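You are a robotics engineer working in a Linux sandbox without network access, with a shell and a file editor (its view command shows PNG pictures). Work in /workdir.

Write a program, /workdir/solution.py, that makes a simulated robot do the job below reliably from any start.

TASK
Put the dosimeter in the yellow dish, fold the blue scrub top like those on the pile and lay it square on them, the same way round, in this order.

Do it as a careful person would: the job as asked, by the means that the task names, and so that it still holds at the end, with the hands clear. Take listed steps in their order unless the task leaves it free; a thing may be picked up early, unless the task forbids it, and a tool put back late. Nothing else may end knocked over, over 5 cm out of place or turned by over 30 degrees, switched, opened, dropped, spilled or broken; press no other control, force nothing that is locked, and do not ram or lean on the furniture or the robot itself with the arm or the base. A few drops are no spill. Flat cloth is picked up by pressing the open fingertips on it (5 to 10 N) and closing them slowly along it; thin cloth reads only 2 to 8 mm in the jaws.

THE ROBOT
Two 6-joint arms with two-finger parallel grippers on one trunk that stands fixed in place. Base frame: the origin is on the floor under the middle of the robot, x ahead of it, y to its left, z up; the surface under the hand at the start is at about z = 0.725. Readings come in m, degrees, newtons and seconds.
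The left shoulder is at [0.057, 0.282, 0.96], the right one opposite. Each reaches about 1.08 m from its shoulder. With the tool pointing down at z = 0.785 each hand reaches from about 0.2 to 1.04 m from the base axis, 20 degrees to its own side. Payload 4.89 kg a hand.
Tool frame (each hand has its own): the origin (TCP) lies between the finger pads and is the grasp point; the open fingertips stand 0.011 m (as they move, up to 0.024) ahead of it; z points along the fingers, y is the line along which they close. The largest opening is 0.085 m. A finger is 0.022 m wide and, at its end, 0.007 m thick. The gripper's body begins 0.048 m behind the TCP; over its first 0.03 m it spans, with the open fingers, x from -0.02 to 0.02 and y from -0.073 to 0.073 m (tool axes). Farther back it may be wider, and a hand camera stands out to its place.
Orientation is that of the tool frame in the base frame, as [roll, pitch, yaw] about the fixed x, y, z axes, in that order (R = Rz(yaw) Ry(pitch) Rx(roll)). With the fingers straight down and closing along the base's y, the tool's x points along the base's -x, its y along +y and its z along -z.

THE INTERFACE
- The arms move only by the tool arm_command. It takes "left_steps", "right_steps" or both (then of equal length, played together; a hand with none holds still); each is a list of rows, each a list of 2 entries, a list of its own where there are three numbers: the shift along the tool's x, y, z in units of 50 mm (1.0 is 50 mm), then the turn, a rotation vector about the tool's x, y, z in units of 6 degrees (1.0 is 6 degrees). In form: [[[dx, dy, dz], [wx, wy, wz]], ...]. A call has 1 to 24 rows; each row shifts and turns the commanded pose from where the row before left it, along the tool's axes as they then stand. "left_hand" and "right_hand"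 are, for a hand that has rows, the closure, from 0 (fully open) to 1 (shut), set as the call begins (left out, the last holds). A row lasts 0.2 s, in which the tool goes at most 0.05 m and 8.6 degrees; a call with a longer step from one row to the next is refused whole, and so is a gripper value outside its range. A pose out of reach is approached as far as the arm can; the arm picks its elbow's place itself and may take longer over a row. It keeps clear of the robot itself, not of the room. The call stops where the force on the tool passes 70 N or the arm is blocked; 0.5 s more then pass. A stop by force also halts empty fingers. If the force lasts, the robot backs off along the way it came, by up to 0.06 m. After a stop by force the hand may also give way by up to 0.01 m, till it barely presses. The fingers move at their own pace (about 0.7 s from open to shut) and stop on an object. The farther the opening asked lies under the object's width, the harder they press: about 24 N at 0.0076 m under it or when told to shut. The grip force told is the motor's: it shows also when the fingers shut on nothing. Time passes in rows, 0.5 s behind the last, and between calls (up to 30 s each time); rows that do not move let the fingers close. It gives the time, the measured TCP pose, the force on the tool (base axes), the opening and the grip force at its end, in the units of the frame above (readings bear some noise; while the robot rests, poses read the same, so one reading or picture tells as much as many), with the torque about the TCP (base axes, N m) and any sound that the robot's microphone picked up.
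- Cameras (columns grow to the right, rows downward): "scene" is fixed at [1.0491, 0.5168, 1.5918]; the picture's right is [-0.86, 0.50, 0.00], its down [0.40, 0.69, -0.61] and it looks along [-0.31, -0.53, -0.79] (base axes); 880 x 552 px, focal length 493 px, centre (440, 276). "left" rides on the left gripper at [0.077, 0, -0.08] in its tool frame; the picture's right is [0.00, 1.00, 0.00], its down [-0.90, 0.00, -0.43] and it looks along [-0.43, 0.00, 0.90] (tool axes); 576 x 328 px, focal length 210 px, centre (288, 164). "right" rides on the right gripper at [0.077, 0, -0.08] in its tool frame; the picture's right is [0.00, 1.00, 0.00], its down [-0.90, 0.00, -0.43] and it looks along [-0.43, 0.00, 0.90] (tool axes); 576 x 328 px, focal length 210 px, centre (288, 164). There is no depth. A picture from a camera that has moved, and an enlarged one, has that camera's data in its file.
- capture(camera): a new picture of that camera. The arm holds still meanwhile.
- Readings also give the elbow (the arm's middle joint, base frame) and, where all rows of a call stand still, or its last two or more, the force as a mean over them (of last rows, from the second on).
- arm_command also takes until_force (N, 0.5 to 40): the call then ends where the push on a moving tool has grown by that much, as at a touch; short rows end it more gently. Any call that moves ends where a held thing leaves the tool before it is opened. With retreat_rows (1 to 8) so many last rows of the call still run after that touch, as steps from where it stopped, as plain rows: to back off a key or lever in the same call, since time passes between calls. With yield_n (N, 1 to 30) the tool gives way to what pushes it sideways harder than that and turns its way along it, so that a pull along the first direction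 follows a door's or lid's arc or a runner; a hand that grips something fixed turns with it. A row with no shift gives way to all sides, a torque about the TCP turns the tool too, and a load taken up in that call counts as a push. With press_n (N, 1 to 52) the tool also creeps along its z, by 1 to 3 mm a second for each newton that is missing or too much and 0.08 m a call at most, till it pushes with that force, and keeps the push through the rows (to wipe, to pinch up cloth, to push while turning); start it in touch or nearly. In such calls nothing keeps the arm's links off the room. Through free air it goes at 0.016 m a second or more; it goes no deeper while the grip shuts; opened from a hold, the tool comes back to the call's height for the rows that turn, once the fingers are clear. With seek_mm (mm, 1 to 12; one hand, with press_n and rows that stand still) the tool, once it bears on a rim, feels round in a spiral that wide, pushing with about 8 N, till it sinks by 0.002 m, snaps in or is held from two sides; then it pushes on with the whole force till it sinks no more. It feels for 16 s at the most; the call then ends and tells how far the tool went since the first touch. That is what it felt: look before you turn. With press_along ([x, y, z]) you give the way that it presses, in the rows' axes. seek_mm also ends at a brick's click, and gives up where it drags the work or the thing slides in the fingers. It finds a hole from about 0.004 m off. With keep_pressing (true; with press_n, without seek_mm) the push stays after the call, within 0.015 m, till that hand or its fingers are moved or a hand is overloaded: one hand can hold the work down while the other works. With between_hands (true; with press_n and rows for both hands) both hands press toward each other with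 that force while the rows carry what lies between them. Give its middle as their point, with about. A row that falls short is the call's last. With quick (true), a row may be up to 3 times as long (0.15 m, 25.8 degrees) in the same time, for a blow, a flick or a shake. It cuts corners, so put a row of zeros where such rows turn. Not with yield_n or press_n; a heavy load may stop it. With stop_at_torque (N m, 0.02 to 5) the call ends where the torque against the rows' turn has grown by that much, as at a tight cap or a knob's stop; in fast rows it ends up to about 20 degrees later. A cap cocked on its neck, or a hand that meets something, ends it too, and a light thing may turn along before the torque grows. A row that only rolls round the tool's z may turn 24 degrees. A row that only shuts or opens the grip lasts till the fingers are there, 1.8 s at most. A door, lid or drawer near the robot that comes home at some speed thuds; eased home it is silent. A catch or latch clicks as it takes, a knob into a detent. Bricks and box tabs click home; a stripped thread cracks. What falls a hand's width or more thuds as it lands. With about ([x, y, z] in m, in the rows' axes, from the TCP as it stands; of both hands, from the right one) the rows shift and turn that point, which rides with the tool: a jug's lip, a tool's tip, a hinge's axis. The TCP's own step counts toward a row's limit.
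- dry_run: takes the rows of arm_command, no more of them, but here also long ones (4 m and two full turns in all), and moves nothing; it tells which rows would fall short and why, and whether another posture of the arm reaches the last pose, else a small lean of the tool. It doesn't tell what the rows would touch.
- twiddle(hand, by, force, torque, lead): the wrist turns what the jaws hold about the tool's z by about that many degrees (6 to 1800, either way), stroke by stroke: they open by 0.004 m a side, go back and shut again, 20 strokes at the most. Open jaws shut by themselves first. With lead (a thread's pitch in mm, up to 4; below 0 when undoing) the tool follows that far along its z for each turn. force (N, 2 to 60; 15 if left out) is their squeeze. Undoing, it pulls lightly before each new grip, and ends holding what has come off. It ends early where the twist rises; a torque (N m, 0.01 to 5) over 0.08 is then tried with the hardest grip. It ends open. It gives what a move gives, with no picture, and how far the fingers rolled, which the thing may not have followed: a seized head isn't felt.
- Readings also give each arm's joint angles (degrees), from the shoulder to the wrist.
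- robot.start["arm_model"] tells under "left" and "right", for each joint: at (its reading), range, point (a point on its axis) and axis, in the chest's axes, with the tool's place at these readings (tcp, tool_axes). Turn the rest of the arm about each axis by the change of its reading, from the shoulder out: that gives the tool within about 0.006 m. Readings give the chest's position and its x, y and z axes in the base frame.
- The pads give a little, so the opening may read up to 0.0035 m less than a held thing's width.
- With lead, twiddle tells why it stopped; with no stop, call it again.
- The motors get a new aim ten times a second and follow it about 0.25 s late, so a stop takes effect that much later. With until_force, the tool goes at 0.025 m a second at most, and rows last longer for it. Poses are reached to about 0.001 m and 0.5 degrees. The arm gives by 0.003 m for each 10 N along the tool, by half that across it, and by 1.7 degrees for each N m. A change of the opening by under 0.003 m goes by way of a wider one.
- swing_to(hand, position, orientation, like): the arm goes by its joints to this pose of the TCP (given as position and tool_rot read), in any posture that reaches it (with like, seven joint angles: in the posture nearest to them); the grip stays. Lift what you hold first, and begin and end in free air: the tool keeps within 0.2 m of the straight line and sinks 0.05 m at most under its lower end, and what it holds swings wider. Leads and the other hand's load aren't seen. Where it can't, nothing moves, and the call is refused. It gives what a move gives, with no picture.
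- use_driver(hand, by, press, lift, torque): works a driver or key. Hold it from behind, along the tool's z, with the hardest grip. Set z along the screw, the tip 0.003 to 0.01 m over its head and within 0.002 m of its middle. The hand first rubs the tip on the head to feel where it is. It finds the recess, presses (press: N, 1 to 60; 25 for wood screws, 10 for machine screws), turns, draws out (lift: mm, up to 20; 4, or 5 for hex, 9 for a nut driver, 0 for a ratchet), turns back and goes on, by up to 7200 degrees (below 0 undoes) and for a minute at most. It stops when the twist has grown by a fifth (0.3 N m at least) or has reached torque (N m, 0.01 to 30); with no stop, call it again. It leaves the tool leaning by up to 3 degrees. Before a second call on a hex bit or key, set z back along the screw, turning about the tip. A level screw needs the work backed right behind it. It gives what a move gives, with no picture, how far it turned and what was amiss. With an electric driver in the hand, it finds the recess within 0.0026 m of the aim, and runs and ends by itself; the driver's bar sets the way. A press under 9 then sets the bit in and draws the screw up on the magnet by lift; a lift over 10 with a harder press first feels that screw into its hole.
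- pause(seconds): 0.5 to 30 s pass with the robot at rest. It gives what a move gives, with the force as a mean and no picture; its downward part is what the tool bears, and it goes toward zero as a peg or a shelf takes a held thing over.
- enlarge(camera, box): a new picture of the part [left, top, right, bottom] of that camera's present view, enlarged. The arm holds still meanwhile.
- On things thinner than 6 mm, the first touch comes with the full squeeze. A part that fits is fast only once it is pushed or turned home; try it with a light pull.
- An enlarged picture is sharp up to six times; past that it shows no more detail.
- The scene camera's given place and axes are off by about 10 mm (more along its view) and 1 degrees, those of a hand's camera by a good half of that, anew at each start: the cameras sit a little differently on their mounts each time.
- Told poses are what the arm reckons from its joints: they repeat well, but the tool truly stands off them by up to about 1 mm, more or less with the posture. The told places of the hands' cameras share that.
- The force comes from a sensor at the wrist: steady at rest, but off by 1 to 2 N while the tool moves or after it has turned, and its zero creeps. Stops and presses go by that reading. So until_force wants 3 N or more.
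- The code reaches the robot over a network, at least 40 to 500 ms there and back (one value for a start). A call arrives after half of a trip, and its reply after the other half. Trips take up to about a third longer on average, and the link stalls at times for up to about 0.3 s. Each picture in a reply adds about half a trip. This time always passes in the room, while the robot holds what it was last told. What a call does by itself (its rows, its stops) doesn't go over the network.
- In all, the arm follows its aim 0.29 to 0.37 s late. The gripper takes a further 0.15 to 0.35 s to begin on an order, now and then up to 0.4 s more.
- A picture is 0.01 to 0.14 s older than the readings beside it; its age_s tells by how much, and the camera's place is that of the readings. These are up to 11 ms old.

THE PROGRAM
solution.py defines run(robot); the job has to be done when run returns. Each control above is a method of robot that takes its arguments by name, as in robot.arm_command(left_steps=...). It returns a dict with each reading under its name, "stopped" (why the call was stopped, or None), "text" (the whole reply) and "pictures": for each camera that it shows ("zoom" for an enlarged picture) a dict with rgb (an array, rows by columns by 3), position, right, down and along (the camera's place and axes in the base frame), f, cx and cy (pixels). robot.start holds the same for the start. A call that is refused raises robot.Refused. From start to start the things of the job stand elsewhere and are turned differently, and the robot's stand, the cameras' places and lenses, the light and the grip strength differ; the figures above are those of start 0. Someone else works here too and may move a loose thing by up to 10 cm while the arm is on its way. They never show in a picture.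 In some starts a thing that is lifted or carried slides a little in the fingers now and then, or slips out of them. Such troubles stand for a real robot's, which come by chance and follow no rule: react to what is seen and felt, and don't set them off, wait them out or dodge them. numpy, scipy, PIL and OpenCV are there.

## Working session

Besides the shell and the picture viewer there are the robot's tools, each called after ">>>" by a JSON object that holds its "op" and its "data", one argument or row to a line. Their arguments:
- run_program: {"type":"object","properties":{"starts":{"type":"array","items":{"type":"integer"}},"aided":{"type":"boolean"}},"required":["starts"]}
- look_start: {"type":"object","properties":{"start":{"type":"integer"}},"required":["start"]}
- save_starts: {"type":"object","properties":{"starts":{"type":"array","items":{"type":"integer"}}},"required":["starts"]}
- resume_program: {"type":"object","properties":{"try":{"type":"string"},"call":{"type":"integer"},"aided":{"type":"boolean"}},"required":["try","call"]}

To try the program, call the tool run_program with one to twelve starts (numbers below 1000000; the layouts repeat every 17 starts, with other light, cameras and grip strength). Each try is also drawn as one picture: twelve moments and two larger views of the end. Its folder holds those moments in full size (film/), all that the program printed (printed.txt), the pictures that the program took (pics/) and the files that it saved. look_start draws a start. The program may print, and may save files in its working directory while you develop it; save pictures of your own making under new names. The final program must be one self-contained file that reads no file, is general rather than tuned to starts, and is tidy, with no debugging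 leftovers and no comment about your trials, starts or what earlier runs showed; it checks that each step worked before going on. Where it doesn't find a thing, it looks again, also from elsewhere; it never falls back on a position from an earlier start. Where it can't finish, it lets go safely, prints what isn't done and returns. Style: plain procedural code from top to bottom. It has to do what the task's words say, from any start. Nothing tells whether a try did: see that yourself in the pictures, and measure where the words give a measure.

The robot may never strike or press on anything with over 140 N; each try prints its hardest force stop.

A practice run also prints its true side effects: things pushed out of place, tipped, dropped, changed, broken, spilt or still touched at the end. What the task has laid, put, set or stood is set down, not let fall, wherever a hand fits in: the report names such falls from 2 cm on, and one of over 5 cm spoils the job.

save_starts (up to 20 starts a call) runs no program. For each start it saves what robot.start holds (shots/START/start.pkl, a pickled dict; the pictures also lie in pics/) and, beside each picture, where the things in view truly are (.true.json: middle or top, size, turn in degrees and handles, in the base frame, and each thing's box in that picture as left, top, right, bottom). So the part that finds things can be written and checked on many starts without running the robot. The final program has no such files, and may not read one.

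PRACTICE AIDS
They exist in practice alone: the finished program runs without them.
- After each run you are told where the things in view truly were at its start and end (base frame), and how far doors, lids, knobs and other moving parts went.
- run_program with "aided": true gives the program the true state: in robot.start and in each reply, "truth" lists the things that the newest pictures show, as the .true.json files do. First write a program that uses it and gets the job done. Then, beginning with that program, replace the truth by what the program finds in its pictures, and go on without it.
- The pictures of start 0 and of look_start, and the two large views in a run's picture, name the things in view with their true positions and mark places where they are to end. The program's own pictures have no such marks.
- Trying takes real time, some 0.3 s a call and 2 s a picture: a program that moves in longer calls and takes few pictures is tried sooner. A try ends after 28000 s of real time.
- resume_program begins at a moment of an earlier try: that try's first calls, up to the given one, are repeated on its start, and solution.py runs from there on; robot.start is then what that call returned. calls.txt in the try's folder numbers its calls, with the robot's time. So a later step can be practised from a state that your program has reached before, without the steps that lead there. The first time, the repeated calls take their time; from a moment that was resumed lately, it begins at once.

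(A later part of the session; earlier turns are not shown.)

```bash
cd /workdir && cat dev/b_see.py
```

```text
# ---------------------------------------------------------------- the bench and the cloth in pictures

PILE_HEIGHT = 0.039
CELL = 0.002
GRID = np.stack(np.meshgrid(np.arange(0.4, 1.3, CELL), np.arange(-0.9, 1.1, CELL), indexing="ij"), -1)

# Half of the top's edge, from the back of the neck round to the hem: (across, down from the neck points).
HALF_TOP = np.array([(0, 0.016), (0.04, 0.012), (0.074, 0), (0.086, 0.015), (0.14, 0.039), (0.2, 0.068),
                     (0.36, 0.186), (0.255, 0.297), (0.22, 0.272), (0.225, 0.665), (0, 0.665)])
FRONT_NECKLINE = np.array([(0, 0.112), (0.025, 0.107), (0.05, 0.088), (0.07, 0.058)])
TOP_LENGTH, HALF_BODY, HALF_SPAN = HALF_TOP[-1, 1], HALF_TOP[-2, 0], HALF_TOP[6, 0]


def blueness(rgb):
    red, _, blue = cv2.GaussianBlur(rgb.astype(np.float32), (0, 0), 0.6).transpose(2, 0, 1)
    return (blue - red) / (blue + red + 12)


def sample(view, image, points, z):
    """The image's values where these points of the level plane at height z show in the view."""
    points = np.concatenate([points, np.full_like(points[..., :1], z)], -1)
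    pixels = to_pixels(view, points).astype(np.float32)
    return cv2.remap(image.astype(np.float32), pixels, None, cv2.INTER_LINEAR)


def in_picture(view, points, z):
    pixels = to_pixels(view, np.concatenate([points, np.full_like(points[..., :1], z)], -1))
    return np.all((pixels > 3) & (pixels < np.array(view["rgb"].shape[1::-1]) - 4), -1)


def cloth_map(view, z):
    blue = blueness(view["rgb"])
    return sample(view, blue - np.percentile(blue, 35), GRID, z) > 0.13


def to_cells(points):
    return np.round((np.asarray(points) - GRID[0, 0])[..., ::-1] / CELL).astype(np.int32)


def resampled(line, step):
    along = np.append(0, np.cumsum(np.linalg.norm(np.diff(line, axis=0), axis=1)))
    return np.stack([np.interp(np.arange(0, along[-1], step), along, column) for column in line.T], -1)


def outlines(mask):
    """The anticlockwise outlines of a map's large patches, the largest first."""
    mask = cv2.morphologyEx(mask.astype(np.uint8), cv2.MORPH_CLOSE, np.ones((3, 3)))
    found = []
    for contour in sorted(cv2.findContours(mask, cv2.RETR_EXTERNAL, cv2.CHAIN_APPROX_NONE)[0],
                          key=cv2.contourArea, reverse=True):
        if cv2.contourArea(contour) * CELL ** 2 > 0.02:
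            line = ndimage.gaussian_filter1d(GRID[contour[:, 0, 1], contour[:, 0, 0]], 1.0, axis=0, mode="wrap")
            found.append(resampled(np.vstack([line, line[:1]]), CELL))
    return found


def frame(degrees):
    """Rows: the way across a garment (to the left when its collar is ahead) and the way down it."""
    return np.array([unit(degrees + 90), -unit(degrees)])


def place(garment, points):
    return garment["origin"] + np.asarray(points) @ frame(garment["heading"])


def local(garment, points):
    return (np.asarray(points) - garment["origin"]) @ frame(garment["heading"]).T


def find_bench_edge(view):
    """The bench's near edge as x = a y + b: the farthest long, sharp, straight step in brightness."""
    grey = np.log(cv2.GaussianBlur(view["rgb"].mean(2), (0, 0), 0.8) + 8)
    ys = view["position"][1] + np.linspace(-0.3, 0.3, 61)
    xs = np.arange(0.49, 0.68, 0.002)
    best = (0.0, None)
    for slope in np.linspace(-0.09, 0.09, 19):
        lines = np.stack(np.broadcast_arrays(xs[:, None] + slope * (ys - ys.mean()), ys), -1)
        shades = sample(view, grey, lines, TABLE)
        steps = np.abs(np.median((shades[4:] - shades[:-4]) * in_picture(view, lines[:-4], TABLE), axis=1))
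        peaks = np.flatnonzero((steps > 0.04) & (steps == ndimage.maximum_filter1d(steps, 15)))
        if len(peaks) and steps[peaks[-1]] > best[0]:
            best = (steps[peaks[-1]], np.array([slope, xs[peaks[-1] + 2] - slope * ys.mean()]))
    return best[1]


def fit_rectangle(outline, degrees):
    """The rectangle, headed about this way, that the middle parts of the outline's four sides follow."""
    box = {"origin": (outline.min(0) + outline.max(0)) / 2, "heading": degrees}
    for _ in range(3):
        points = local(box, outline)
        low, high = points.min(0), points.max(0)
        share = (points - low) / (high - low)
        sides = [points[(np.abs(share[:, 1] - 0.55) < 0.33) & (np.abs(share[:, 0] - k) < 0.5)] for k in (0, 1)]
        ends = [points[(np.abs(share[:, 0] - 0.5) < 0.2) & (np.abs(share[:, 1] - k) < 0.5)] for k in (0, 1)]
        (right, left), (top, bottom) = [np.median(s[:, 0]) for s in sides], [np.median(e[:, 1]) for e in ends]
        top -= HALF_TOP[1, 1]
        slope = np.mean([np.polyfit(side[:, 1], side[:, 0], 1)[0] for side in sides])
        box = {"origin": place(box, [(left + right) / 2, top]), "heading": box["heading"] - np.degrees(slope),
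               "width": left - right, "length": bottom - top}
    return box


def find_pile(view):
    """The blue patch that is a rectangle of a folded garment's size, or None."""
    z = TABLE + 0.5 * PILE_HEIGHT
    for outline in outlines(cloth_map(view, z)):
        _, size, angle = cv2.minAreaRect(outline.astype(np.float32))
        if (0.24 < min(size) < 0.35 and 0.33 < max(size) < 0.45 and in_picture(view, outline, z).all()
                and cv2.contourArea(outline.astype(np.float32)) > 0.86 * size[0] * size[1]):
            return fit_rectangle(outline, wrap(angle if size[0] > size[1] else angle + 90, 180))
    return None


def corners(box, margin=0.0):
    half, bottom = box["width"] / 2 + margin, box["length"] + margin
    return place(box, [(half, -margin), (half, bottom), (-half, bottom), (-half, -margin)])


def find_loose_cloth(view):
    """The outline of the cloth beside the pile, or None."""
    mask = cloth_map(view, TABLE + 0.004).astype(np.uint8)
    foot = corners(state["pile"], 0.012)
    top = to_level(view, to_pixels(view, np.column_stack([foot, [TABLE + PILE_HEIGHT] * 4])), TABLE)
    cv2.fillConvexPoly(mask, cv2.convexHull(to_cells(np.vstack([foot, top]))), 0)
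    return next(iter(outlines(mask)), None)


def directions(line, reach, mode="wrap"):
    index = np.arange(len(line))
    way = np.take(line, index + reach, 0, mode=mode) - np.take(line, index - reach, 0, mode=mode)
    return way / np.maximum(np.linalg.norm(way, axis=1, keepdims=True), 1e-9)


PATTERN = resampled(np.vstack([HALF_TOP, HALF_TOP[-2::-1] * [-1, 1]]), 0.004)
PATTERN_WAYS = directions(PATTERN, 1)
OUT, DOWN = np.abs(PATTERN[:, 0]), PATTERN[:, 1]
PARTS = {"collar": (OUT < 0.1) & (DOWN < 0.1), "shoulder": (OUT >= 0.1) & (OUT < 0.21) & (DOWN < 0.1),
         "sleeve": (OUT >= 0.21) & (DOWN < 0.3), "flank": (OUT > 0.2) & (DOWN > 0.3) & (DOWN < 0.5),
         "corner": np.hypot(OUT - HALF_BODY, DOWN - TOP_LENGTH) < 0.1}


def on_bench(outline):
    """The part of an outline that is not hanging over the bench's edge, and its directions."""
    kept = outline[:, 0] > state["edge"][0] * outline[:, 1] + state["edge"][1] - 0.035
    return outline[kept], directions(outline, 2)[kept]


def snap(top, outline, weight, slack):
    """The top's place moved till its weighted edge follows the outline, with how well each bit of the edge does."""
    points, ways = on_bench(outline)
    tree, top = cKDTree(points), dict(top)
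    for widen in (2.5, 2.0, 1.5, 1.2, 1.0, 1.0, 1.0):
        edge = place(top, PATTERN)
        distance, nearest = tree.query(edge)
        alike = np.sum(PATTERN_WAYS @ frame(top["heading"]) * ways[nearest], 1)
        fit = np.exp(-(distance / slack / widen) ** 2 - 10 * (1 - alike) / widen)
        normal = ways[nearest] @ [[0, 1], [-1, 0]]
        rows = np.column_stack([normal, np.sum((edge - top["origin"]) * ways[nearest], 1)])
        gaps = np.sum((points[nearest] - edge) * normal, 1)
        trusted = rows.T * fit * weight
        step = np.linalg.solve(trusted @ rows + np.diag([0.3, 0.3, 0.02]), trusted @ gaps)
        top.update(origin=top["origin"] + step[:2], heading=wrap(top["heading"] + np.degrees(step[2])))
    return dict(top, fit=fit, score=float(fit @ weight) * 0.004)


def fit_top(seen):
    """The place of a flat top, headed to the right, whose near edge the most of the seen outline follows."""
    points, ways = (each[::3] for each in on_bench(seen["outline"]))
    weight = np.select([PARTS["collar"], PATTERN[:, 0] > 0, DOWN < 0.3], [2.0, 0.0, 1.3], 0.4)
    guesses = []
    for degrees in range(-164, -48, 4):
        found, own = np.nonzero(ways @ (PATTERN_WAYS @ frame(degrees)).T > 0.96)
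        origins = points[found] - PATTERN[own] @ frame(degrees)
        votes, xs, ys = np.histogram2d(*origins.T, [np.arange(0.4, 1.3, 0.008), np.arange(-0.6, 1.1, 0.008)],
                                       weights=weight[own])
        votes = ndimage.gaussian_filter(votes, 1.0)
        row, column = np.unravel_index(votes.argmax(), votes.shape)
        guesses.append((votes.max(), {"origin": np.array([xs[row], ys[column]]) + 0.004, "heading": degrees}))
    guesses = sorted(guesses, key=lambda guess: -guess[0])[:14]
    return max((snap(seen | top, seen["outline"], weight, 0.014) for _, top in guesses), key=lambda top: top["score"])


def shows(top, part, side=0):
    """The share of this part of the top's edge, on one side or both, that lies where it does on a flat top."""
    return top["fit"][PARTS[part] & (PATTERN[:, 0] * side >= 0)].mean()


def neckline_contrast(view, top, z):
    """How much darker than the cloth round it the seam of a front neckline shows under this collar."""
    seam = resampled(np.vstack([FRONT_NECKLINE[:0:-1] * [-1, 1], FRONT_NECKLINE]), 0.003)
    outward = directions(seam, 3, "clip") @ [[0, 1], [-1, 0]]
    contrasts = []
    for aside in np.linspace(-0.012, 0.012, 7):
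        arcs = seam + [aside, 0] + np.arange(-0.016, 0.018, 0.001)[:, None, None] * outward
        shades = np.log(sample(view, view["rgb"][..., 1:].mean(2), place(top, arcs), z) + 1)
        shades = ndimage.gaussian_filter(shades, (1.5, 2))
        contrasts.append(np.percentile(shades[14:] - shades[7:-7], 30, axis=1).max())
    return max(contrasts)
```

```bash
cd /workdir && cat dev/d_cloth.py
```

```text
# ---------------------------------------------------------------- holding cloth

NARROW, WIDE = 0.035, 0.06
ANY_WAY = (0, -20, 20, -40, 40, -60, 60, 90)
REACH = np.array([(0.1, 1.025), (0.2, 1.078), (0.3, 1.088), (0.4, 1.072), (0.6, 1.02), (0.8, 0.915)])


def bench_edge(y):
    return state["edge"][0] * y + state["edge"][1]


def pile_side():
    """Where the stretch of bench begins that both hands reach and the pile leaves free."""
    return max(corners(state["pile"])[:, 1].max(), -0.06)


def tips():
    return {hand: tip_of(pose_of(hand)) for hand in HANDS if hand in state["holding"]}


def facing(points):
    """The direction ahead of the line between the left and the right hand's place."""
    return wrap(heading(points["left"] - points["right"]) - 90) if len(points) == 2 else 0.0


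def span_of(points):
    return length(points["left"][:2] - points["right"][:2])


def within_reach(hand, point):
    """The point, drawn in toward the arm's foot as far as the hand's reach at that height asks."""
    out = point[:2] - FOOT[hand]
    return np.append(FOOT[hand] + out * min(np.interp(point[2] - TABLE, *REACH.T) / length(out), 1), point[2])


def stations_between(first, last):
    """Places for the fingertips on their way, in reach and no farther apart than the cloth between them allows."""
    turn = facing(last) - facing(first)
    count = int(np.ceil(max(*(length(last[hand] - first[hand]) / 0.19 for hand in last), abs(turn) / 28, 1)))
    for share in np.linspace(0, 1, count + 1)[1:]:
        points = {hand: first[hand] + share * (last[hand] - first[hand]) for hand in last}
        if len(points) == 2:
            middle, span = sum(points.values()) / 2, span_of(first) + share * (span_of(last) - span_of(first))
            for hand, point in points.items():
                point[:2] = middle[:2] + span / 2 * unit(facing(first) + share * turn + 90 * SIDE[hand])
            for _ in range(30):
                pull = (points["left"] - points["right"]) * max(1 - span / span_of(points), 0) / 2
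                points = {hand: within_reach(hand, point - SIDE[hand] * pull) for hand, point in points.items()}
        yield {hand: within_reach(hand, point) for hand, point in points.items()}


def check_hold():
    for hand in state["holding"]:
        if reading(hand, "finger_gap") < 0.0009:
            raise Trouble(f"the {hand} hand has no hold on the cloth")


def carry(stations, speed=0.24, turns=None, last_lean=(0.0, 0.0)):
    """Take the fingertips that hold the cloth through stations; the fingers turn with the line between the hands."""
    steps = [tips()]
    for station in stations:
        steps += stations_between(steps[-1], {hand: np.add(point, [0, 0, TABLE]) for hand, point in station.items()})
    ways = {hand: [pose_of(hand)] for hand in steps[0]}
    for number, points in enumerate(steps[1:], 1):
        turned = {hand: facing(points) - facing(steps[0]) + (turns or {}).get(hand, 0) * min(2 * number / len(steps), 1)
                  for hand in points}
        lean = np.multiply(last_lean, max(number + 3 - len(steps), 0) / 2)
        choices = {hand: carry_choices(hand, point, ways[hand][0][5] + turned[hand], lean) for hand, point in points.items()}
        for hand, pose in best_poses(choices).items():
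            ways[hand].append(pose)
    stopped = move({hand: way[1:] for hand, way in ways.items()}, speed)
    check_hold()
    if stopped:
        raise Trouble(f"the cloth could not be carried: {stopped}")


def pinch(spots, opening=NARROW, turns=ANY_WAY, roll_to_come=0.0, level=TABLE):
    """Press each named hand's fingertips on the cloth at its (place, closing direction) and close them."""
    level -= 0.012 * (opening / FULL_OPENING) ** 3
    grips = best_poses({hand: grip_choices(hand, point, level, closing, turns, roll_to_come)
                        for hand, (point, closing) in spots.items()})
    move({hand: above(hand, grip, 0.13) for hand, grip in grips.items()}, BRISK, {hand: opening for hand in grips})
    move({hand: [shifted(grip, dz=dz) for dz in (0.035, 0.014, 0.004, 0)] for hand, grip in grips.items()})
    for width in np.linspace(opening, 0, 1 + round(opening / 0.03))[1:]:
        set_fingers({hand: width for hand in grips}, 2, press_n=7)
    state["holding"] |= set(grips)
    check_hold()


def let_go(*hands):
    """Open these hands, draw them back along their fingers and lift them."""
    ways = {}
    for hand in hands:
        back = shifted(pose_of(hand), *(-0.04 * tool_axes(pose_of(hand))[:, 2]))
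        ways[hand] = [pose_of(hand)] * 4 + [(pose_of(hand) + back) / 2, back, above(hand, back, 0.1)]
    move(ways, opening={hand: NARROW for hand in hands})
    state["holding"] -= set(hands)


# ---------------------------------------------------------------- spreading and folding

FOLDED = 0.355


def look_at_cloth():
    """The loose cloth's outline, with the view and the hand that took it."""
    hand = "right" if "left" in state["holding"] else "left"
    y = pile_side() + (0.42 if hand == "left" else 0.14)
    pose = make_pose([bench_edge(y) + 0.02, y], TABLE + 0.54, 0, (9, 0))
    while not reachable(hand, pose):
        pose[3:5] += 2 * unit(bearing(hand, pose) + 25)
    view = view_from(hand, pose)
    outline = find_loose_cloth(view)
    if outline is None:
        raise Trouble("the scrub top is nowhere to be seen")
    return {"outline": outline, "view": view, "hand": hand}


def faces_up(top):
    collar = snap(top, top["outline"], 1.0 * ((OUT < 0.15) & (DOWN < 0.1)), 0.005)
    closer = look_closer(top["hand"], top["view"], np.append(place(top, (0, 0.06)), TABLE), 0.13)
    return neckline_contrast(closer, collar, TABLE + 0.004) > 0.027


def inside_tip(outline, index, depth=0.024):
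    """A place just inside the outline at a tip, and the direction in which the tip points."""
    pointing = wrap(heading(directions(outline, 20)[index]) - 90)
    return outline[index] - depth * unit(pointing), pointing


def tip_toward(outline, degrees):
    """The tip of the outline, on the bench and in the left hand's reach, that lies farthest in this direction."""
    usable = (np.linalg.norm(outline - FOOT["left"], axis=1) < 1.02) & (outline[:, 0] > bench_edge(outline[:, 1]))
    return inside_tip(outline, np.argmax(np.where(usable, outline @ unit(degrees), -np.inf)))


def first_on_cloth(outline, hand, points, depth=0.02):
    """The first of these points that lies this deep in the outline, on the bench and in the hand's reach."""
    contour = (outline * 1000).astype(np.float32)
    for point in points:
        if (cv2.pointPolygonTest(contour, point * 1000, True) > depth * 1000
                and length(point - FOOT[hand]) < 1.0 and point[0] > bench_edge(point[1]) + 0.02):
            return point
    raise OutOfReach(f"the {hand} hand finds no place to take the top")


def draw_out(pointing):
    """Lift the cloth clear with the left hand and lay it down at full length; gives the tip at its other end."""
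    tail, way = np.array([bench_edge(pile_side()) + 0.11, pile_side() + 0.08]), unit(70)
    turn = wrap(70 - pointing)
    if abs(pose_of("left")[5] + turn) > 140:
        turn -= 360 * np.sign(turn)
    carry([{"left": (*(tips()["left"][:2] + tail) / 2, 0.4)}, {"left": (*(tail - 0.08 * way), 0.8)}], 0.33,
          {"left": np.clip(turn, -140 - pose_of("left")[5], 140 - pose_of("left")[5])})
    carry([{"left": (*(tail + 0.44 * way), 0.17)}, {"left": (*(tail + 0.72 * way), 0.02)}])
    outline = look_at_cloth()["outline"]
    return inside_tip(outline, np.argmax(np.linalg.norm(outline - tips()["left"][:2], axis=1)))


def farthest(hand, y, up):
    """The greatest x that the hand's fingertips get to at this y and this height over the bench."""
    return FOOT[hand][0] + np.sqrt(np.interp(up, *REACH.T) ** 2 - (y - FOOT[hand][1]) ** 2)


def hang_before_bench(up):
    """Lift the cloth till it hangs before the bench, and stretch it between the hands; gives their span."""
    ys = {"right": pile_side() + 0.11, "left": pile_side() + 0.11 + span_of(tips()) - 0.01}
    carry([{hand: (*tip[:2], up / 3) for hand, tip in tips().items()},
           {hand: (bench_edge(y) - 0.12, y, up) for hand, y in ys.items()}], 0.33)
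    away = tips()["right"] - tips()["left"]
    move({"right": shifted(pose_of("right"), *(0.14 * away / length(away)))}, 0.03, until_force=3)
    check_hold()
    peek("hang")
    return state["slack"] * span_of(tips())


def drag_over_edge(span, depth):
    """Draw this much of the hanging cloth over the bench's edge, which smooths it, and lower the hands."""
    ys = {"right": pile_side() + 0.065, "left": pile_side() + 0.065 + span}
    first, drawn, last = {}, {}, {}
    for hand, y in ys.items():
        choices = [(bench_edge(y) + depth - 0.7 * (up - 0.03), y, up) for up in np.arange(0.05, 0.5, 0.01)]
        first[hand] = (bench_edge(y) - 0.04, y, 0.2)
        drawn[hand] = next(point for point in choices if point[0] < farthest(hand, *point[1:]))
        last[hand] = (min(bench_edge(y) + depth, farthest(hand, y, 0) - 0.02), y, 0.015)
    carry([first, drawn, drawn, last])


def drag_flat(span, depth):
    """Draw the hanging cloth over the bench's edge with low hands; gives the middle between them, headed back."""
    y = pile_side() + 0.065
    right = np.array([min(bench_edge(y) + depth, farthest("right", y, 0) - 0.01), y])
    slant = -np.degrees(min(2 * (bench_edge(y) + depth - right[0]), 0.08) / span)
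    ends = {"right": right, "left": right + span * unit(90 + slant)}
    way = ends["left"][0] - bench_edge(ends["left"][1])
    carry([{hand: (*(end - back * unit(slant)), up) for hand, end in ends.items()}
           for back, up in ((way + 0.06, 0.12), (way - 0.05, 0.06), (0.04, 0.04), (0, 0.012))])
    return {"origin": sum(tips().values())[:2] / 2, "heading": facing(tips()) + 180}


def near_sleeve(top, hand):
    """The outermost place on the top's near sleeve or shoulder that this hand can pinch, and the way its edge runs."""
    line = [(-out, np.interp(out, *HALF_TOP[2:7].T) + inside)
            for out in np.arange(0.3, 0.14, -0.01) for inside in (0.02, 0.026, 0.032, 0.038)]
    return first_on_cloth(top["outline"], hand, place(top, line)), top["heading"] + 58


def open_out(tip):
    """Work the cloth until its collar and one sleeve lie flat and face up, the other sleeve in the right hand."""
    pinch({"left": tip})
    pinch({"right": draw_out(tip[1])})
    for _ in range(3):
        drag_over_edge(hang_before_bench(0.6), 0.54)
        let_go("left")
        top = fit_top(look_at_cloth())
        if top["score"] < 0.52:
            break
        if shows(top, "collar", -1) > 0.5 and faces_up(top):
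            return top
        too_far = length(place(top, (-0.22, 0.11)) - FOOT["right"]) - 0.97
        if too_far > 0:
            x, y, _ = tips()["right"]
            carry([{"right": (x, y, 0.08)}, {"right": (x, y - 0.03 - 1.5 * too_far, PILE_HEIGHT + 0.025)}])
            top = fit_top(look_at_cloth())
        let_go("right")
        pinch({"left": tip_toward(top["outline"], 80), "right": near_sleeve(top, "right")})
    raise Trouble("the top does not open out")


def spread_from_sleeves(top):
    """Lay the top face down with its hem toward the robot, and take it by the hem's corners."""
    pinch({"left": near_sleeve(top, "left")})
    span = hang_before_bench(0.62)
    drag_over_edge(span, TOP_LENGTH + 0.055 - np.interp(span / 2, *HALF_TOP[2:7].T))
    let_go(*HANDS)
    outline = look_at_cloth()["outline"]
    ends = {hand: outline[np.argmax(outline @ unit(153 * SIDE[hand]))] for hand in HANDS}
    log("hem", ends, span_of(ends))
    if abs(span_of(ends) - 2 * HALF_BODY) > 0.09:
        raise Trouble("the top's hem does not lie open")
    inward = {hand: unit(facing(ends) - 53 * SIDE[hand]) for hand in HANDS}
    pinch({hand: (first_on_cloth(outline, hand, end + np.outer(np.arange(0.034, 0.06, 0.003), inward[hand]), 0.016),
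                  facing(ends) + 90) for hand, end in ends.items()})


def far_edge(top, outline):
    """The top's frame set on the middle of the straight edge that lies about at its origin, and that edge's length."""
    points = local(top, outline)
    edge = points[(np.abs(points[:, 0]) < 0.16) & (np.abs(points[:, 1]) < 0.09)]
    if len(edge) < 100:
        raise Trouble("the top does not lie where it was laid")
    slope, down = np.polyfit(*edge.T, 1)
    top = {"origin": place(top, (0, down)), "heading": top["heading"] + np.degrees(slope)}
    points = local(top, outline)
    across = points[points[:, 1] > -0.06, 0]
    return dict(top, origin=place(top, ((across.min() + across.max()) / 2, 0)), width=np.ptp(across))


def spread_from_hem():
    """Lay the top's lower part face up and flat, and take it at both ends of the line that it is folded on."""
    hem = drag_flat(hang_before_bench(0.72), 0.43)
    let_go("left")
    outline = look_at_cloth()["outline"]
    hem = far_edge(hem, outline)
    if abs(hem["width"] - 2 * HALF_BODY) > 0.08:
        raise Trouble("the top does not lie flat from its hem")
    for hand in HANDS:
        line = [(-SIDE[hand] * out, FOLDED - TOP_LENGTH) for out in np.arange(0.27, 0.12, -0.003)]
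        spot = first_on_cloth(outline, hand, place(hem, line))
        if hand in state["holding"]:
            let_go(hand)
        pinch({hand: (spot, hem["heading"] + state["closing"])})


def fold_in_two():
    """Lay the top face up, collar toward the robot, with its lower part under it; gives its place and its fold's."""
    fold = drag_flat(hang_before_bench(0.43), FOLDED + 0.01)
    let_go(*HANDS)
    seen = look_at_cloth()
    fold = far_edge(fold, seen["outline"])
    points = local(fold, seen["outline"])
    folded = -points[np.abs(points[:, 0]) < 0.12, 1].min()
    top = dict(seen, origin=place(fold, (0, -folded)), heading=fold["heading"], length=folded)
    snapped = snap(top, seen["outline"], 1.0 * (OUT < 0.19) * (DOWN < 0.1), 0.012)
    log("folded", folded, fold, local(top, snapped["origin"]), snapped["heading"], snapped["score"])
    look_closer("left", seen["view"], np.append(place(top, (0, 0.18)), TABLE), 0.25)
    top["origin"] = place(top, (np.clip(local(top, snapped["origin"])[0], -0.03, 0.03), 0))
    return top, fold


def lay_on_pile(top, fold):
    """Take the top along one of its long fold lines, and lay it on the pile with both sides folded under."""
    pile = state["pile"]
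    half = pile["width"] / 2
    spots = {"left": place(fold, (half + 0.01, -0.026)), "right": place(top, (half + 0.01, 0.095))}
    pinch({hand: (spot, top["heading"] + 90) for hand, spot in spots.items()}, WIDE,
          (0, -15, 15, -30, 30, -45, 45), 190, TABLE + 0.002)
    downs = {"left": (pile["length"] + top["length"]) / 2 - 0.026}
    downs["right"] = downs["left"] - span_of(spots)

    def station(along, up):
        return {hand: (*place(pile, (along - half, down)), PILE_HEIGHT + up) for hand, down in downs.items()}

    flank, end = half + 0.01 + HALF_BODY - WIDE / 2, 2 * half - 0.018
    carry([{hand: (x, y + 0.05, 0.12) for hand, (x, y, _) in tips().items()},
           {hand: (x, y + 0.12, 0.3) for hand, (x, y, _) in tips().items()},
           {hand: (x, y + 0.12, flank + 0.2) for hand, (x, y, _) in tips().items()},
           station(0.23, flank + 0.18)], turns={"right": min(-28 - pose_of("right")[5], 0)})
    peek("hang")
    carry([station(0.23, flank + 0.14), station(0.09, flank + 0.06), station(0.035, flank), station(-0.025, flank - 0.06)], 0.2)
    peek("bottom")
    carry([station(-0.02, flank - 0.085), station(0.02, end - 0.025), station(end / 2, end / 2), station(end - 0.04, 0.045), station(end, 0.022)], 0.2,
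          last_lean=45 * unit(pile["heading"] - 90))
    peek("laid")
    let_go(*HANDS)


def put_down():
    """Bring whatever the hands hold over the free part of the bench, lower it and let go."""
    state["holding"] = {hand for hand in state["holding"] if reading(hand, "finger_gap") >= 0.0009}
    for hand in set(HANDS) - state["holding"]:
        lift = np.clip(TABLE + 0.14 - pose_of(hand)[2], 0, 0.1)
        move({hand: [above(hand, pose_of(hand), lift), rest_pose(hand)]}, opening={hand: NARROW})
    if state["holding"]:
        if any(tip[2] > TABLE + 0.08 for tip in tips().values()):
            ys = {hand: pile_side() + 0.3 + 0.15 * SIDE[hand] for hand in state["holding"]}
            carry([{hand: (bench_edge(y) + inward, y, up) for hand, y in ys.items()}
                   for inward, up in ((0, 0.72), (0.2, 0.6), (0.25, 0.05))])
        let_go(*state["holding"])
```

```bash
cd /workdir && cat dev/c_dosimeter.py dev/dbg.py dev/e10.py
```

```text
# ---------------------------------------------------------------- looking round, and the dosimeter

LABEL_Z = TABLE + DOSIMETER_HEIGHT
SEARCH_SPOTS = (("right", (0.82, -0.3), 0), ("left", (0.8, 0.15), 0), ("right", (0.8, -0.1), 70),
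                ("left", (0.8, -0.1), -70), ("right", (0.85, -0.6), -40), ("left", (0.85, 0.5), 40))
MOUNT_VIEWS = ((0, 0.45, (0, -0.1)), (80, 0.4, (-0.7, -0.2)), (80, 0.24, (0, -0.3)),
               (0, 0.24, (0, -0.1)), (-80, 0.24, (0, -0.3)), (-80, 0.4, (0.7, -0.2)))


def view_from(hand, pose):
    """Take this hand to the pose and the other one, if it is free, out of the way, and look."""
    ways = {hand: pose} if state["holding"] else {OTHER[hand]: rest_pose(OTHER[hand]), hand: pose}
    if move(ways, BRISK, {each: FULL_OPENING for each in ways}):
        for each in ways:
            move({each: ways[each]})
    return look(hand)


def search(finder, name):
    """Look over the bench from one place after another until the finder finds its thing."""
    for hand, spot, yaw in SEARCH_SPOTS:
        view = view_from(hand, viewing_pose(hand, np.append(spot, TABLE), 0.58, yaw, spot=(0, -0.14)))
        found = finder(view)
        if found is None:
            found = finder(look_closer(hand, view, np.append(spot, TABLE), 0.2))
        if found is not None:
            return found
    raise Trouble(f"the {name} is nowhere to be seen")


def locate(hand, finder, name, last_seen, distance):
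    """Find a thing from right above, beginning where it was last seen."""
    for yaw in (0, 50, -50, 0):
        target = np.append((last_seen or search(finder, name))["centre"], LABEL_Z)
        view = view_from(hand, viewing_pose(hand, target, distance, bearing(hand, target) + yaw, spot=(0, -0.25)))
        last_seen = finder(view)
        if last_seen and length(last_seen["centre"] - target[:2]) < 0.05:
            return last_seen
    raise Trouble(f"the {name} cannot be made out")


def calibrate(hand, dosimeter):
    """Learn how the hand's camera sits on its mount from how the dosimeter shows from several sides."""
    for turn in (0, 20, -20):
        dosimeter = locate(hand, find_dosimeter, "dosimeter", dosimeter, 0.28)
        target = np.append(dosimeter["centre"], LABEL_Z)
        sightings = []
        for yaw, distance, spot in MOUNT_VIEWS:
            view = view_from(hand, viewing_pose(hand, target, distance, bearing(hand, target) + yaw + turn, spot=spot))
            picture = raw_close_up(hand, view, target, 0.09)
            view = corrected(picture, state["mount"][hand])
            found = find_dosimeter(view)
            if found:
                sightings.append((picture, to_pixels(view, np.append(found["centre"], LABEL_Z))))

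        def misses(guess):
            angles = [(to_pixels(corrected(picture, guess[:6]), np.append(guess[6:], LABEL_Z)) - pixel) / picture["f"]
                      for picture, pixel in sightings]
            return np.concatenate([np.ravel(angles) / 0.002, guess[:3] / 0.006, guess[3:6] / 0.01])

        if len(sightings) >= 5:
            fit = least_squares(misses, np.append(np.zeros(6), target[:2]))
            if np.abs(fit.fun[:-6]).max() < 3:
                state["mount"][hand] = fit.x[:6]
                break
    return dosimeter


def lower_until_touch(hand, pose):
    """Come down on the pose and a little beyond it; gives how far over it the touch came."""
    move({hand: shifted(pose, dz=-0.004)}, 0.04, until_force=4)
    return pose_of(hand)[2] - pose[2]


def carry_dosimeter(hand, grip, across, target, floor):
    """Take the dosimeter at this grip, carry it just clear of the pile and set it down at the target."""
    clear = PILE_HEIGHT + 0.009
    move({hand: [above(hand, grip, 0.1), shifted(grip, dz=0.035)]}, opening={hand: across + 0.026})
    if move({hand: grip}, 0.05, until_force=6):
        move({hand: above(hand, grip, 0.1)})
        return
    set_fingers({hand: 0.0})
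    if abs(reading(hand, "finger_gap") - across) < 0.008:
        turn = bearing(hand, target) - bearing(hand, grip)
        end = tip_pose(np.append(target, 0), grip[5] + turn, length(grip[3:5]) * unit(heading(grip[3:5]) + turn))
        end[2] = grip[2]
        if not move({hand: [shifted(grip, dz=clear)] * 3 + [shifted(end, dz=clear)] * 2}, 0.18):
            if lower_until_touch(hand, shifted(end, dz=floor)) > 0.013:
                move({hand: [shifted(end, dz=clear)] * 3 + [shifted(grip, dz=clear)] * 2}, 0.18)
                lower_until_touch(hand, grip)
    set_fingers({hand: across + 0.012})
    move({hand: [above(hand, pose_of(hand), height) for height in (0.03, 0.1)]})


def grip_on_dosimeter(hand, dosimeter):
    """The pose to take the dosimeter in, and its width between the fingers."""
    choices = grip_choices(hand, dosimeter["centre"], TABLE + 0.003, dosimeter["along"] + 90, (0, 90))
    grip = best_poses({hand: choices})[hand]
    return grip, DOSIMETER_SIZE[int(abs(wrap(grip[5] - dosimeter["along"], 180)) > 45)]


def put_dosimeter_in_dish(dosimeter):
    dish = None
    for _ in range(8):
        dish = locate("right", find_dish, "dish", dish, 0.3)
        if holds_dosimeter(look("right"), dish):
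            return
        dosimeter = locate("right", find_dosimeter, "dosimeter", dosimeter, 0.25)
        try:
            carry_dosimeter("right", *grip_on_dosimeter("right", dosimeter), dish["centre"], DISH_FLOOR)
        except OutOfReach:
            move({"right": rest_pose("right")}, BRISK)
            x, y = dosimeter["centre"]
            nearer = np.array([max(x - 0.15, bench_edge(y) + 0.06), y])
            carry_dosimeter("left", *grip_on_dosimeter("left", dosimeter), nearer, 0.0)
    raise Trouble("the dosimeter does not get into the dish")


# ---- DEBUG
import time, pickle, json, traceback
T0 = time.time()
np.set_printoptions(precision=3, suppress=True, linewidth=200, legacy='1.25')
def log(*a):
    with open('log.txt', 'a') as f:
        print('[%6.1f %5.0f]' % (state['reply']['t'], time.time() - T0), *a, file=f)
def bump():
    state['calls'] = state.get('calls', 0) + 1
    return state['calls']
_command, _raw_close_up, _corrected = command, raw_close_up, corrected
def command(rows, opening=None, **options):
    t0 = time.time(); s0 = state['reply']['t']
    st = _command(rows, opening, **options)
    r = state['reply']
    log('call%d %dr %.1fs' % (bump(), len(next(iter(rows.values()))), r['t'] - s0),
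        ' '.join('%s %s F%s g%.4f' % (h[0], np.round(pose_of(h), 3).tolist()[:3] + np.round(pose_of(h)[3:]).astype(int).tolist(), r[h + '_force'], r[h + '_finger_gap']) for h in rows), options or '', 'STOP ' + st if st else '')
    if st: log('   TEXT', r['text'][:400].replace('\n', ' | '))
    return st
def keep(picture, camera, r):
    n = bump()
    for t in r.get('truth') or []:
        state.setdefault('truth', {})[t['name']] = t
    top = [t for t in r.get('truth') or [] if t['name'] == 'blue scrub top' and state.get('cloth')]
    log('pic%d' % n, camera, *[(t['own_corners'], t['neck'], t['lies_open'], t['top_z']) for t in top])
    small = dict(picture, rgb=cv2.imencode('.png', picture['rgb'])[1])
    pickle.dump({'picture': small, 'camera': camera, 'state': {k: v for k, v in state.items() if k not in ('robot', 'reply')}}, open('v%03d_%s.pkl' % (n, camera), 'wb'))
    return picture
def raw_picture(camera):
    r = state["robot"].capture(camera=camera)
    return keep(r["pictures"][camera], camera, r)
def raw_close_up(camera, *a):
    return keep(_raw_close_up(camera, *a), camera + 'Z', {})
def peek(why):
    log('peek', why); raw_picture('scene')
def traced(name):
    f = globals()[name]
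    def g(*a, **k):
        short = lambda x: {k: short(v) for k, v in x.items() if k not in ('rgb', 'axes', 'view')} if isinstance(x, dict) else '..' if isinstance(x, np.ndarray) and x.size > 12 else round(x, 3) if isinstance(x, float) else [short(v) for v in x] if isinstance(x, (tuple, list)) else x
        log('>>', name, *short(a))
        r = f(*a, **k)
        log('<<', name, short(r))
        return r
    globals()[name] = g
for _n in TRACE if 'TRACE' in globals() else 'locate calibrate holds_dosimeter carry_dosimeter lower_until_touch look_at_cloth draw_out drag_over_edge hang_before_bench drag_flat far_edge fit_top near_sleeve open_out spread_from_sleeves spread_from_hem fold_in_two put_down faces_up neckline_contrast take_hem_corner fold_up_hem folded_length turn_over lay_on_pile pinch tauten find_pile find_bench_edge'.split():
    if _n in globals(): traced(_n)
def begin(robot):
    state.update(holding=set(), robot=robot, reply=robot.start, mount={c: np.zeros(6) for c in ('left', 'right', 'scene')})
    state['truth'] = {}
    for t in reversed(robot.start.get('truth') or []):
        state['truth'][t['name']] = t
LAYOUTS = {0: [0.847, -0.222], 1: [0.854, -0.203], 2: [0.815, -0.097], 3: [0.82, -0.289], 4: [0.786, -0.095], 5: [0.927, -0.194], 7: [0.822, -0.468], 8: [0.793, -0.143], 9: [0.912, -0.308], 10: [0.854, -0.153], 12: [0.833, -0.094], 13: [0.828, -0.488], 14: [0.871, -0.14], 15: [0.785, -0.094], 6: [0.87, -0.21], 11: [0.9, -0.17], 16: [0.86, -0.075]}
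def variant(table):
    c = place(state['pile'], (0, 0.18))
    k = min(table, key=lambda k: length(c - LAYOUTS[k]))
    state.update(table[k]); log('variant', k, table[k])

def look_at_pile():
    middle = np.append(place(state['pile'], (0, 0.18)), TABLE + PILE_HEIGHT)
    return view_from('right', viewing_pose('right', middle, 0.5, 0, (-8, 0), (0, -0.12)))
def side_views():
    middle = np.append(place(state['pile'], (0, 0.18)), TABLE + PILE_HEIGHT)
    look_closer('right', look_at_pile(), middle, 0.25); look_closer('scene', look('scene'), middle, 0.25)
    log('FINAL', state['truth'].get('blue scrub top'))
def job(robot):
    state['pile'] = search(find_pile, 'pile')
    dosimeter = calibrate('right', calibrate('left', None))
    put_dosimeter_in_dish(dosimeter)
    state['pile'] = find_pile(look_at_pile())
    state['edge'] = np.array([0, 0.6])
    state['cloth'] = True
    variant(VAR)
    state['edge'] = find_bench_edge(view_from('left', make_pose([0.58, pile_side() + 0.42], TABLE + 0.5, 0, (3, 0))))
    for attempt in range(3):
        try:
            spread_from_sleeves(open_out(tip_toward(look_at_cloth()['outline'], 130 if attempt else -153)))
            spread_from_hem()
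            lay_on_pile(*fold_in_two())
            side_views()
            return
        except Trouble as e:
            log('TROUBLE', traceback.format_exc()); print(e)
            peek('trouble')
            put_down()
            if time.time() - T0 > 900: return
def run(robot):
    begin(robot)
    try:
        job(robot)
    except Exception:
        log(traceback.format_exc())
        print(traceback.format_exc()[-100:])
VAR = {0: dict(slack=0.96, closing=0), 3: dict(slack=0.975, closing=0), 11: dict(slack=0.96, closing=0),
       4: dict(slack=0.975, closing=90), 5: dict(slack=0.96, closing=90), 16: dict(slack=0.985, closing=0)}
```

```bash
cd /workdir && cat dev/pk.py dev/tops.py dev/lib.py; ls runs/013_start17 | head -80 | tr '\n' ' '
```

```text
"""pk.py cols,w,h pkl...: contact sheet of saved views"""
import sys,pickle,cv2,numpy as np
cols,w,h=map(int,sys.argv[1].split(',')); ims=[]
for p in sys.argv[2:]:
    d=pickle.load(open(p,'rb')); im=cv2.imdecode(d['picture']['rgb'],1)[...,::-1]
    if 'scene' not in d['camera']: im=im[::-1,::-1]
    im=np.clip((im/255.)**.85*1.35*255,0,255).astype('u1')
    s=min(w/im.shape[1],h/im.shape[0]); im=cv2.resize(im,None,fx=s,fy=s,interpolation=cv2.INTER_AREA)
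    o=np.zeros((h,w,3),'u1'); o[:im.shape[0],:im.shape[1]]=im[:h,:w]
    cv2.putText(o,p.split('runs/')[-1][:-4],(4,14),0,.45,(0,0,255),1); ims.append(o)
while len(ims)%cols: ims.append(ims[0]*0)
cv2.imwrite('/workdir/pics/s.png',np.vstack([np.hstack(ims[i:i+cols]) for i in range(0,len(ims),cols)]))
"""tops.py cols[,skip[,percent]] rundir...: all views from above with the pinches that follow"""
exec(open('/workdir/dev/lib.py').read())
import re,time
ims=[]; a=list(map(int,sys.argv[1].split(','))); cols,skip,pc=a+[0,0,100][len(a):]
for d in sys.argv[2:]:
    txt=open(d+'/log.txt').read(); ms=list(re.finditer(r'>> look_at_cloth.*?pic(\d+) (left|right)',txt,re.S))
    for k,m in list(enumerate(ms))[skip:]:
        seg=txt[m.end():ms[k+1].start() if k+1<len(ms) else None]
        v=PV(d+'/v%03d_%s.pkl'%(int(m[1]),m[2])); im=top_image(v); t=d.split('/')[-1].replace('_start','.')+' #'+m[1]
        g=cv2.GaussianBlur(im.astype('f4'),(0,0),1.0); im=np.clip(g+1.5*(g-cv2.GaussianBlur(g,(0,0),4)),0,255).astype('u1')
        r=re.search(r"<< fit_top .*?'origin': array\(\[ *([-\d.]+) *, *([-\d.]+) *\]\), 'heading': ([-\d.]+).*?'score': ([-\d.]+)",seg)
        if r:
            top={'origin':np.array([float(r[1]),float(r[2])]),'heading':float(r[3])}; t+=' %s h%.0f'%(r[4],top['heading'])
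            if float(r[4])>.5: draw_top(im,top)
        draw(im,corners(state['pile']),(0,255,0),True)
        tr=state['truth'].get('blue scrub top')
        if tr:
            for i,c in enumerate(tr['own_corners']+[tr['neck']]): cv2.circle(im,tuple(to_cells(c[:2])),3,[(255,0,0),(255,140,0),(255,255,0),(255,255,255),(255,0,255)][i],-1)
        for l in re.findall(r'call\d+ [^\n]*press_n',seg):
            for q in re.findall(r' ([lr]) \[([^\]]*)\].*? g([-\d.]+)',l):
                if float(q[2])<.02:
                    c=tuple(to_cells(tip_of(np.array(eval(q[1]),float))[:2])); cv2.drawMarker(im,c,(0,0,0),0,9); t+=' %s%.1f'%(q[0],1000*float(q[2]))
        ims.append(cv2.resize(crop(im,pile_side()+.36,.48)[30:350].copy(),None,fx=pc/100,fy=pc/100,interpolation=cv2.INTER_AREA))
        cv2.putText(ims[-1],t,(3,12),0,.45,(200,0,0),1)
    while len(ims)%cols and len(sys.argv)>3 and cols<6: ims.append(ims[0]*0)
tile(ims,cols)
import sys,glob,os; sys.path.insert(0,'/workdir/dev')
from vis import *
for _f in sorted(glob.glob('/workdir/dev/[a-d]_*.py')): exec(compile(open(_f).read(),_f,'exec'))
def V(path,mount=np.zeros(6)): return corrected(load(path),mount)
def top_image(v,z=TABLE,gain=1.4):
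    im=np.clip(sample(v,v['rgb'],GRID,z)*gain,0,255).astype('u1'); return im
def draw(im,pts,col,closed=False): cv2.polylines(im,[to_cells(pts)],closed,col,1)
def draw_top(im,top,col=(255,0,0)):
    draw(im,place(top,np.vstack([HALF_TOP,HALF_TOP[::-1]*[-1,1]])),col)
def crop(im,y,half=0.55,text=''):
    c=int((y-GRID[0,0,1])/CELL); n=int(half/CELL); im=np.pad(im,((0,0),(n,n),(0,0)))[:400,c:c+2*n][::-1,::-1].copy()
    for i,t in enumerate(text.split('\n')): cv2.putText(im,t,(3,12+13*i),0,.42,(255,0,0),1)
    return im
def tile(ims,cols,out='/workdir/pics/s.png'):
    ims=list(ims)
    while len(ims)%cols: ims.append(ims[0]*0)
    save(out,np.vstack([np.hstack(ims[i:i+cols]) for i in range(0,len(ims),cols)]))
def PV(path):
    d=pickle.load(open(path,'rb')); p=d['picture']; p['rgb']=cv2.imdecode(p['rgb'],1); state.update(d['state'])
    return corrected(p,state['mount'][d['camera'].rstrip('Z')])
calls.txt film film.png log.txt pics printed.txt solution.py v002_right.pkl v004_right.pkl v005_rightZ.pkl v007_left.pkl v008_leftZ.pkl v010_left.pkl v012_left.pkl v013_leftZ.pkl v015_left.pkl v016_leftZ.pkl v018_left.pkl v019_leftZ.pkl v021_left.pkl v022_leftZ.pkl v024_left.pkl v025_leftZ.pkl v027_left.pkl v028_leftZ.pkl v030_right.pkl v032_right.pkl v033_rightZ.pkl v035_right.pkl v036_rightZ.pkl v038_right.pkl v039_rightZ.pkl v041_right.pkl v042_rightZ.pkl v044_right.pkl v045_rightZ.pkl v047_right.pkl v048_rightZ.pkl v050_right.pkl v052_right.pkl v053_right.pkl v055_right.pkl v064_right.pkl v065_right.pkl v067_right.pkl v069_left.pkl v071_left.pkl v079_right.pkl v085_scene.pkl v090_left.pkl v091_leftZ.pkl v097_scene.pkl v102_left.pkl v108_scene.pkl v113_left.pkl v123_scene.pkl v127_left.pkl v128_leftZ.pkl v136_scene.pkl v138_scene.pkl v140_scene.pkl v143_right.pkl v144_rightZ.pkl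 v145_scene.pkl v146_sceneZ.pkl # notes (dev)
```

```bash
cd /workdir && grep -n -A45 ">> lay_on_pile" runs/013_start20/log.txt | cut -c1-330
```

```text
227:[ 230.1  2093] >> lay_on_pile {'outline': '..', 'hand': 'left', 'origin': array([0.59 , 0.248]), 'heading': 182.91, 'length': 0.353} {'origin': array([0.944, 0.236]), 'heading': 182.91, 'width': 0.507}
228-[ 230.1  2093] >> pinch {'left': [array([0.926, 0.085]), 272.91], 'right': [array([0.693, 0.103]), 272.91]} 0.06 [0, -15, 15, -30, 30, -45, 45] 190 0.727
229-[ 234.9  2099] call125 12r 4.8s l [0.893, 0.096, 0.875, 5, 0, -177] F[-1.6, -2.3, 0.1] g0.0602 r [0.668, 0.082, 0.874, 6, 0, 2] F[-3.0, -0.1, -0.2] g0.0605 {'quick': True} 
230-[ 236.9  2109] call126 6r 2.0s l [0.924, 0.085, 0.75, 6, 0, -177] F[-1.7, -3.1, 7.3] g0.0602 r [0.691, 0.103, 0.748, 6, 0, 3] F[-3.1, -0.3, 4.0] g0.0605  
231-[ 239.5  2147] call127 2r 2.6s l [0.924, 0.085, 0.754, 6, 0, -177] F[-0.2, -1.9, 7.0] g0.0291 r [0.691, 0.104, 0.753, 6, 1, 3] F[-2.6, 0.2, 7.2] g0.0301 {'press_n': 7} 
232-[ 245.6  2261] call128 2r 6.1s l [0.924, 0.085, 0.755, 6, 1, -177] F[-2.7, -2.1, 7.2] g0.0064 r [0.69, 0.103, 0.754, 6, 1, 3] F[-2.2, 0.5, 7.0] g0.0061 {'press_n': 7} 
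233-[ 245.6  2261] << pinch None
234-[ 252.3  2360] call129 24r 6.7s l [0.913, 0.22, 1.283, 35, -44, -174] F[-2.1, -3.1, 1.4] g0.0058 r [0.687, 0.203, 1.286, 25, 25, -18] F[-3.0, -0.6, -0.4] g0.0061  
235-[ 257.9  2431] call130 24r 5.6s l [0.749, 0.069, 1.302, 19, -10, -62] F[-0.4, -1.8, -0.3] g0.0048 r [0.828, -0.153, 1.298, 25, 9, 86] F[-0.6, 0.8, -0.5] g0.0061  
236-[ 261.3  2479] call131 13r 3.4s l [0.662, -0.181, 1.308, 25, -25, 6] F[3.1, -0.2, -0.9] g0.0048 r [0.893, -0.202, 1.308, 34, 9, 154] F[-2.4, 1.2, -1.0] g0.0051  
237-[ 261.3  2479] peek hang
238-[ 261.3  2481] pic132 scene ([[0.966, -0.246, 1.19], [0.999, -0.233, 0.942], [0.887, -0.236, 0.833], [0.837, -0.163, 1.105]], [0.951, -0.257, 1.205], 0.08, 1.323)
239-[ 264.9  2521] call133 11r 3.6s l [0.65, -0.433, 1.067, 31, -44, 6] F[1.9, -0.9, -1.0] g0.0048 r [0.894, -0.455, 1.071, 6, 0, 155] F[-0.1, 1.0, 0.0] g0.0051  
240-[ 264.9  2521] peek bottom
241-[ 264.9  2523] pic134 scene ([[0.959, -0.489, 0.936], [0.973, -0.398, 0.766], [0.876, -0.285, 0.767], [0.813, -0.41, 0.86]], [0.946, -0.501, 0.954], 0.15, 1.074)
242-[ 270.1  2585] call135 15r 5.2s l [0.673, -0.146, 0.8, 3, -49, 6] F[0.4, -0.3, -0.8] g0.0045 r [0.901, -0.154, 0.808, 10, -42, 155] F[1.0, 0.6, -0.6] g0.0051  
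243-[ 270.1  2585] peek laid
244-[ 270.1  2587] pic136 scene ([[0.975, -0.276, 0.766], [0.973, -0.396, 0.766], [0.876, -0.285, 0.765], [0.815, -0.306, 0.783]], [0.973, -0.267, 0.779], 0.28, 0.829)
245-[ 273.9  2615] call137 9r 3.8s l [0.657, -0.104, 0.927, 3, -49, 6] F[-0.5, -0.2, -1.8] g0.0355 r [0.878, -0.134, 0.937, 10, -42, 155] F[1.3, 1.3, -0.8] g0.0352  
246-[ 273.9  2615] << lay_on_pile None
247-[ 278.4  2618] call138 13r 4.5s l [0.421, 0.421, 1.084, 0, 0, 0] F[0.0, -0.8, -0.3] g0.0851 r [0.764, -0.293, 1.163, -4, 1, 0] F[-3.4, 0.1, -0.4] g0.0851 {'quick': True} 
248-[ 278.4  2619] pic139 right ([[0.975, -0.277, 0.766], [0.973, -0.396, 0.766], [0.876, -0.285, 0.765], [0.815, -0.307, 0.784]], [0.974, -0.269, 0.779], 0.28, 0.819)
249-[ 278.4  2619] pic140 rightZ
250-[ 278.4  2620] pic141 scene ([[0.975, -0.277, 0.766], [0.973, -0.396, 0.766], [0.876, -0.285, 0.765], [0.815, -0.307, 0.784]], [0.974, -0.269, 0.779], 0.28, 0.819)
251-[ 278.4  2621] pic142 sceneZ
252-[ 278.4  2621] FINAL {'name': 'blue scrub top', 'centre': [0.815, -0.295, 0.776], 'corners': [[0.662, -0.399, 0.812], [0.958, -0.456, 0.755], [0.997, -0.169, 0.769], [0.662, -0.15, 0.785]], 'top_z': 0.819, 'own_corners': [[0.975, -0.277, 0.766], [0.973, -0.396, 0.766], [0.876, -0.285, 0.765], [0.815, -0.307, 0.784]], 'lies_o
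```

```bash
cd /workdir && F=""; for s in 17 20 22 28 33; do F="$F $(ls runs/013_start$s/v*_rightZ.pkl | tail -1) $(ls runs/013_start$s/v*_sceneZ.pkl | tail -1)"; done; python3 dev/pk.py 2,640,370 $F
```

```text
(no output)
```

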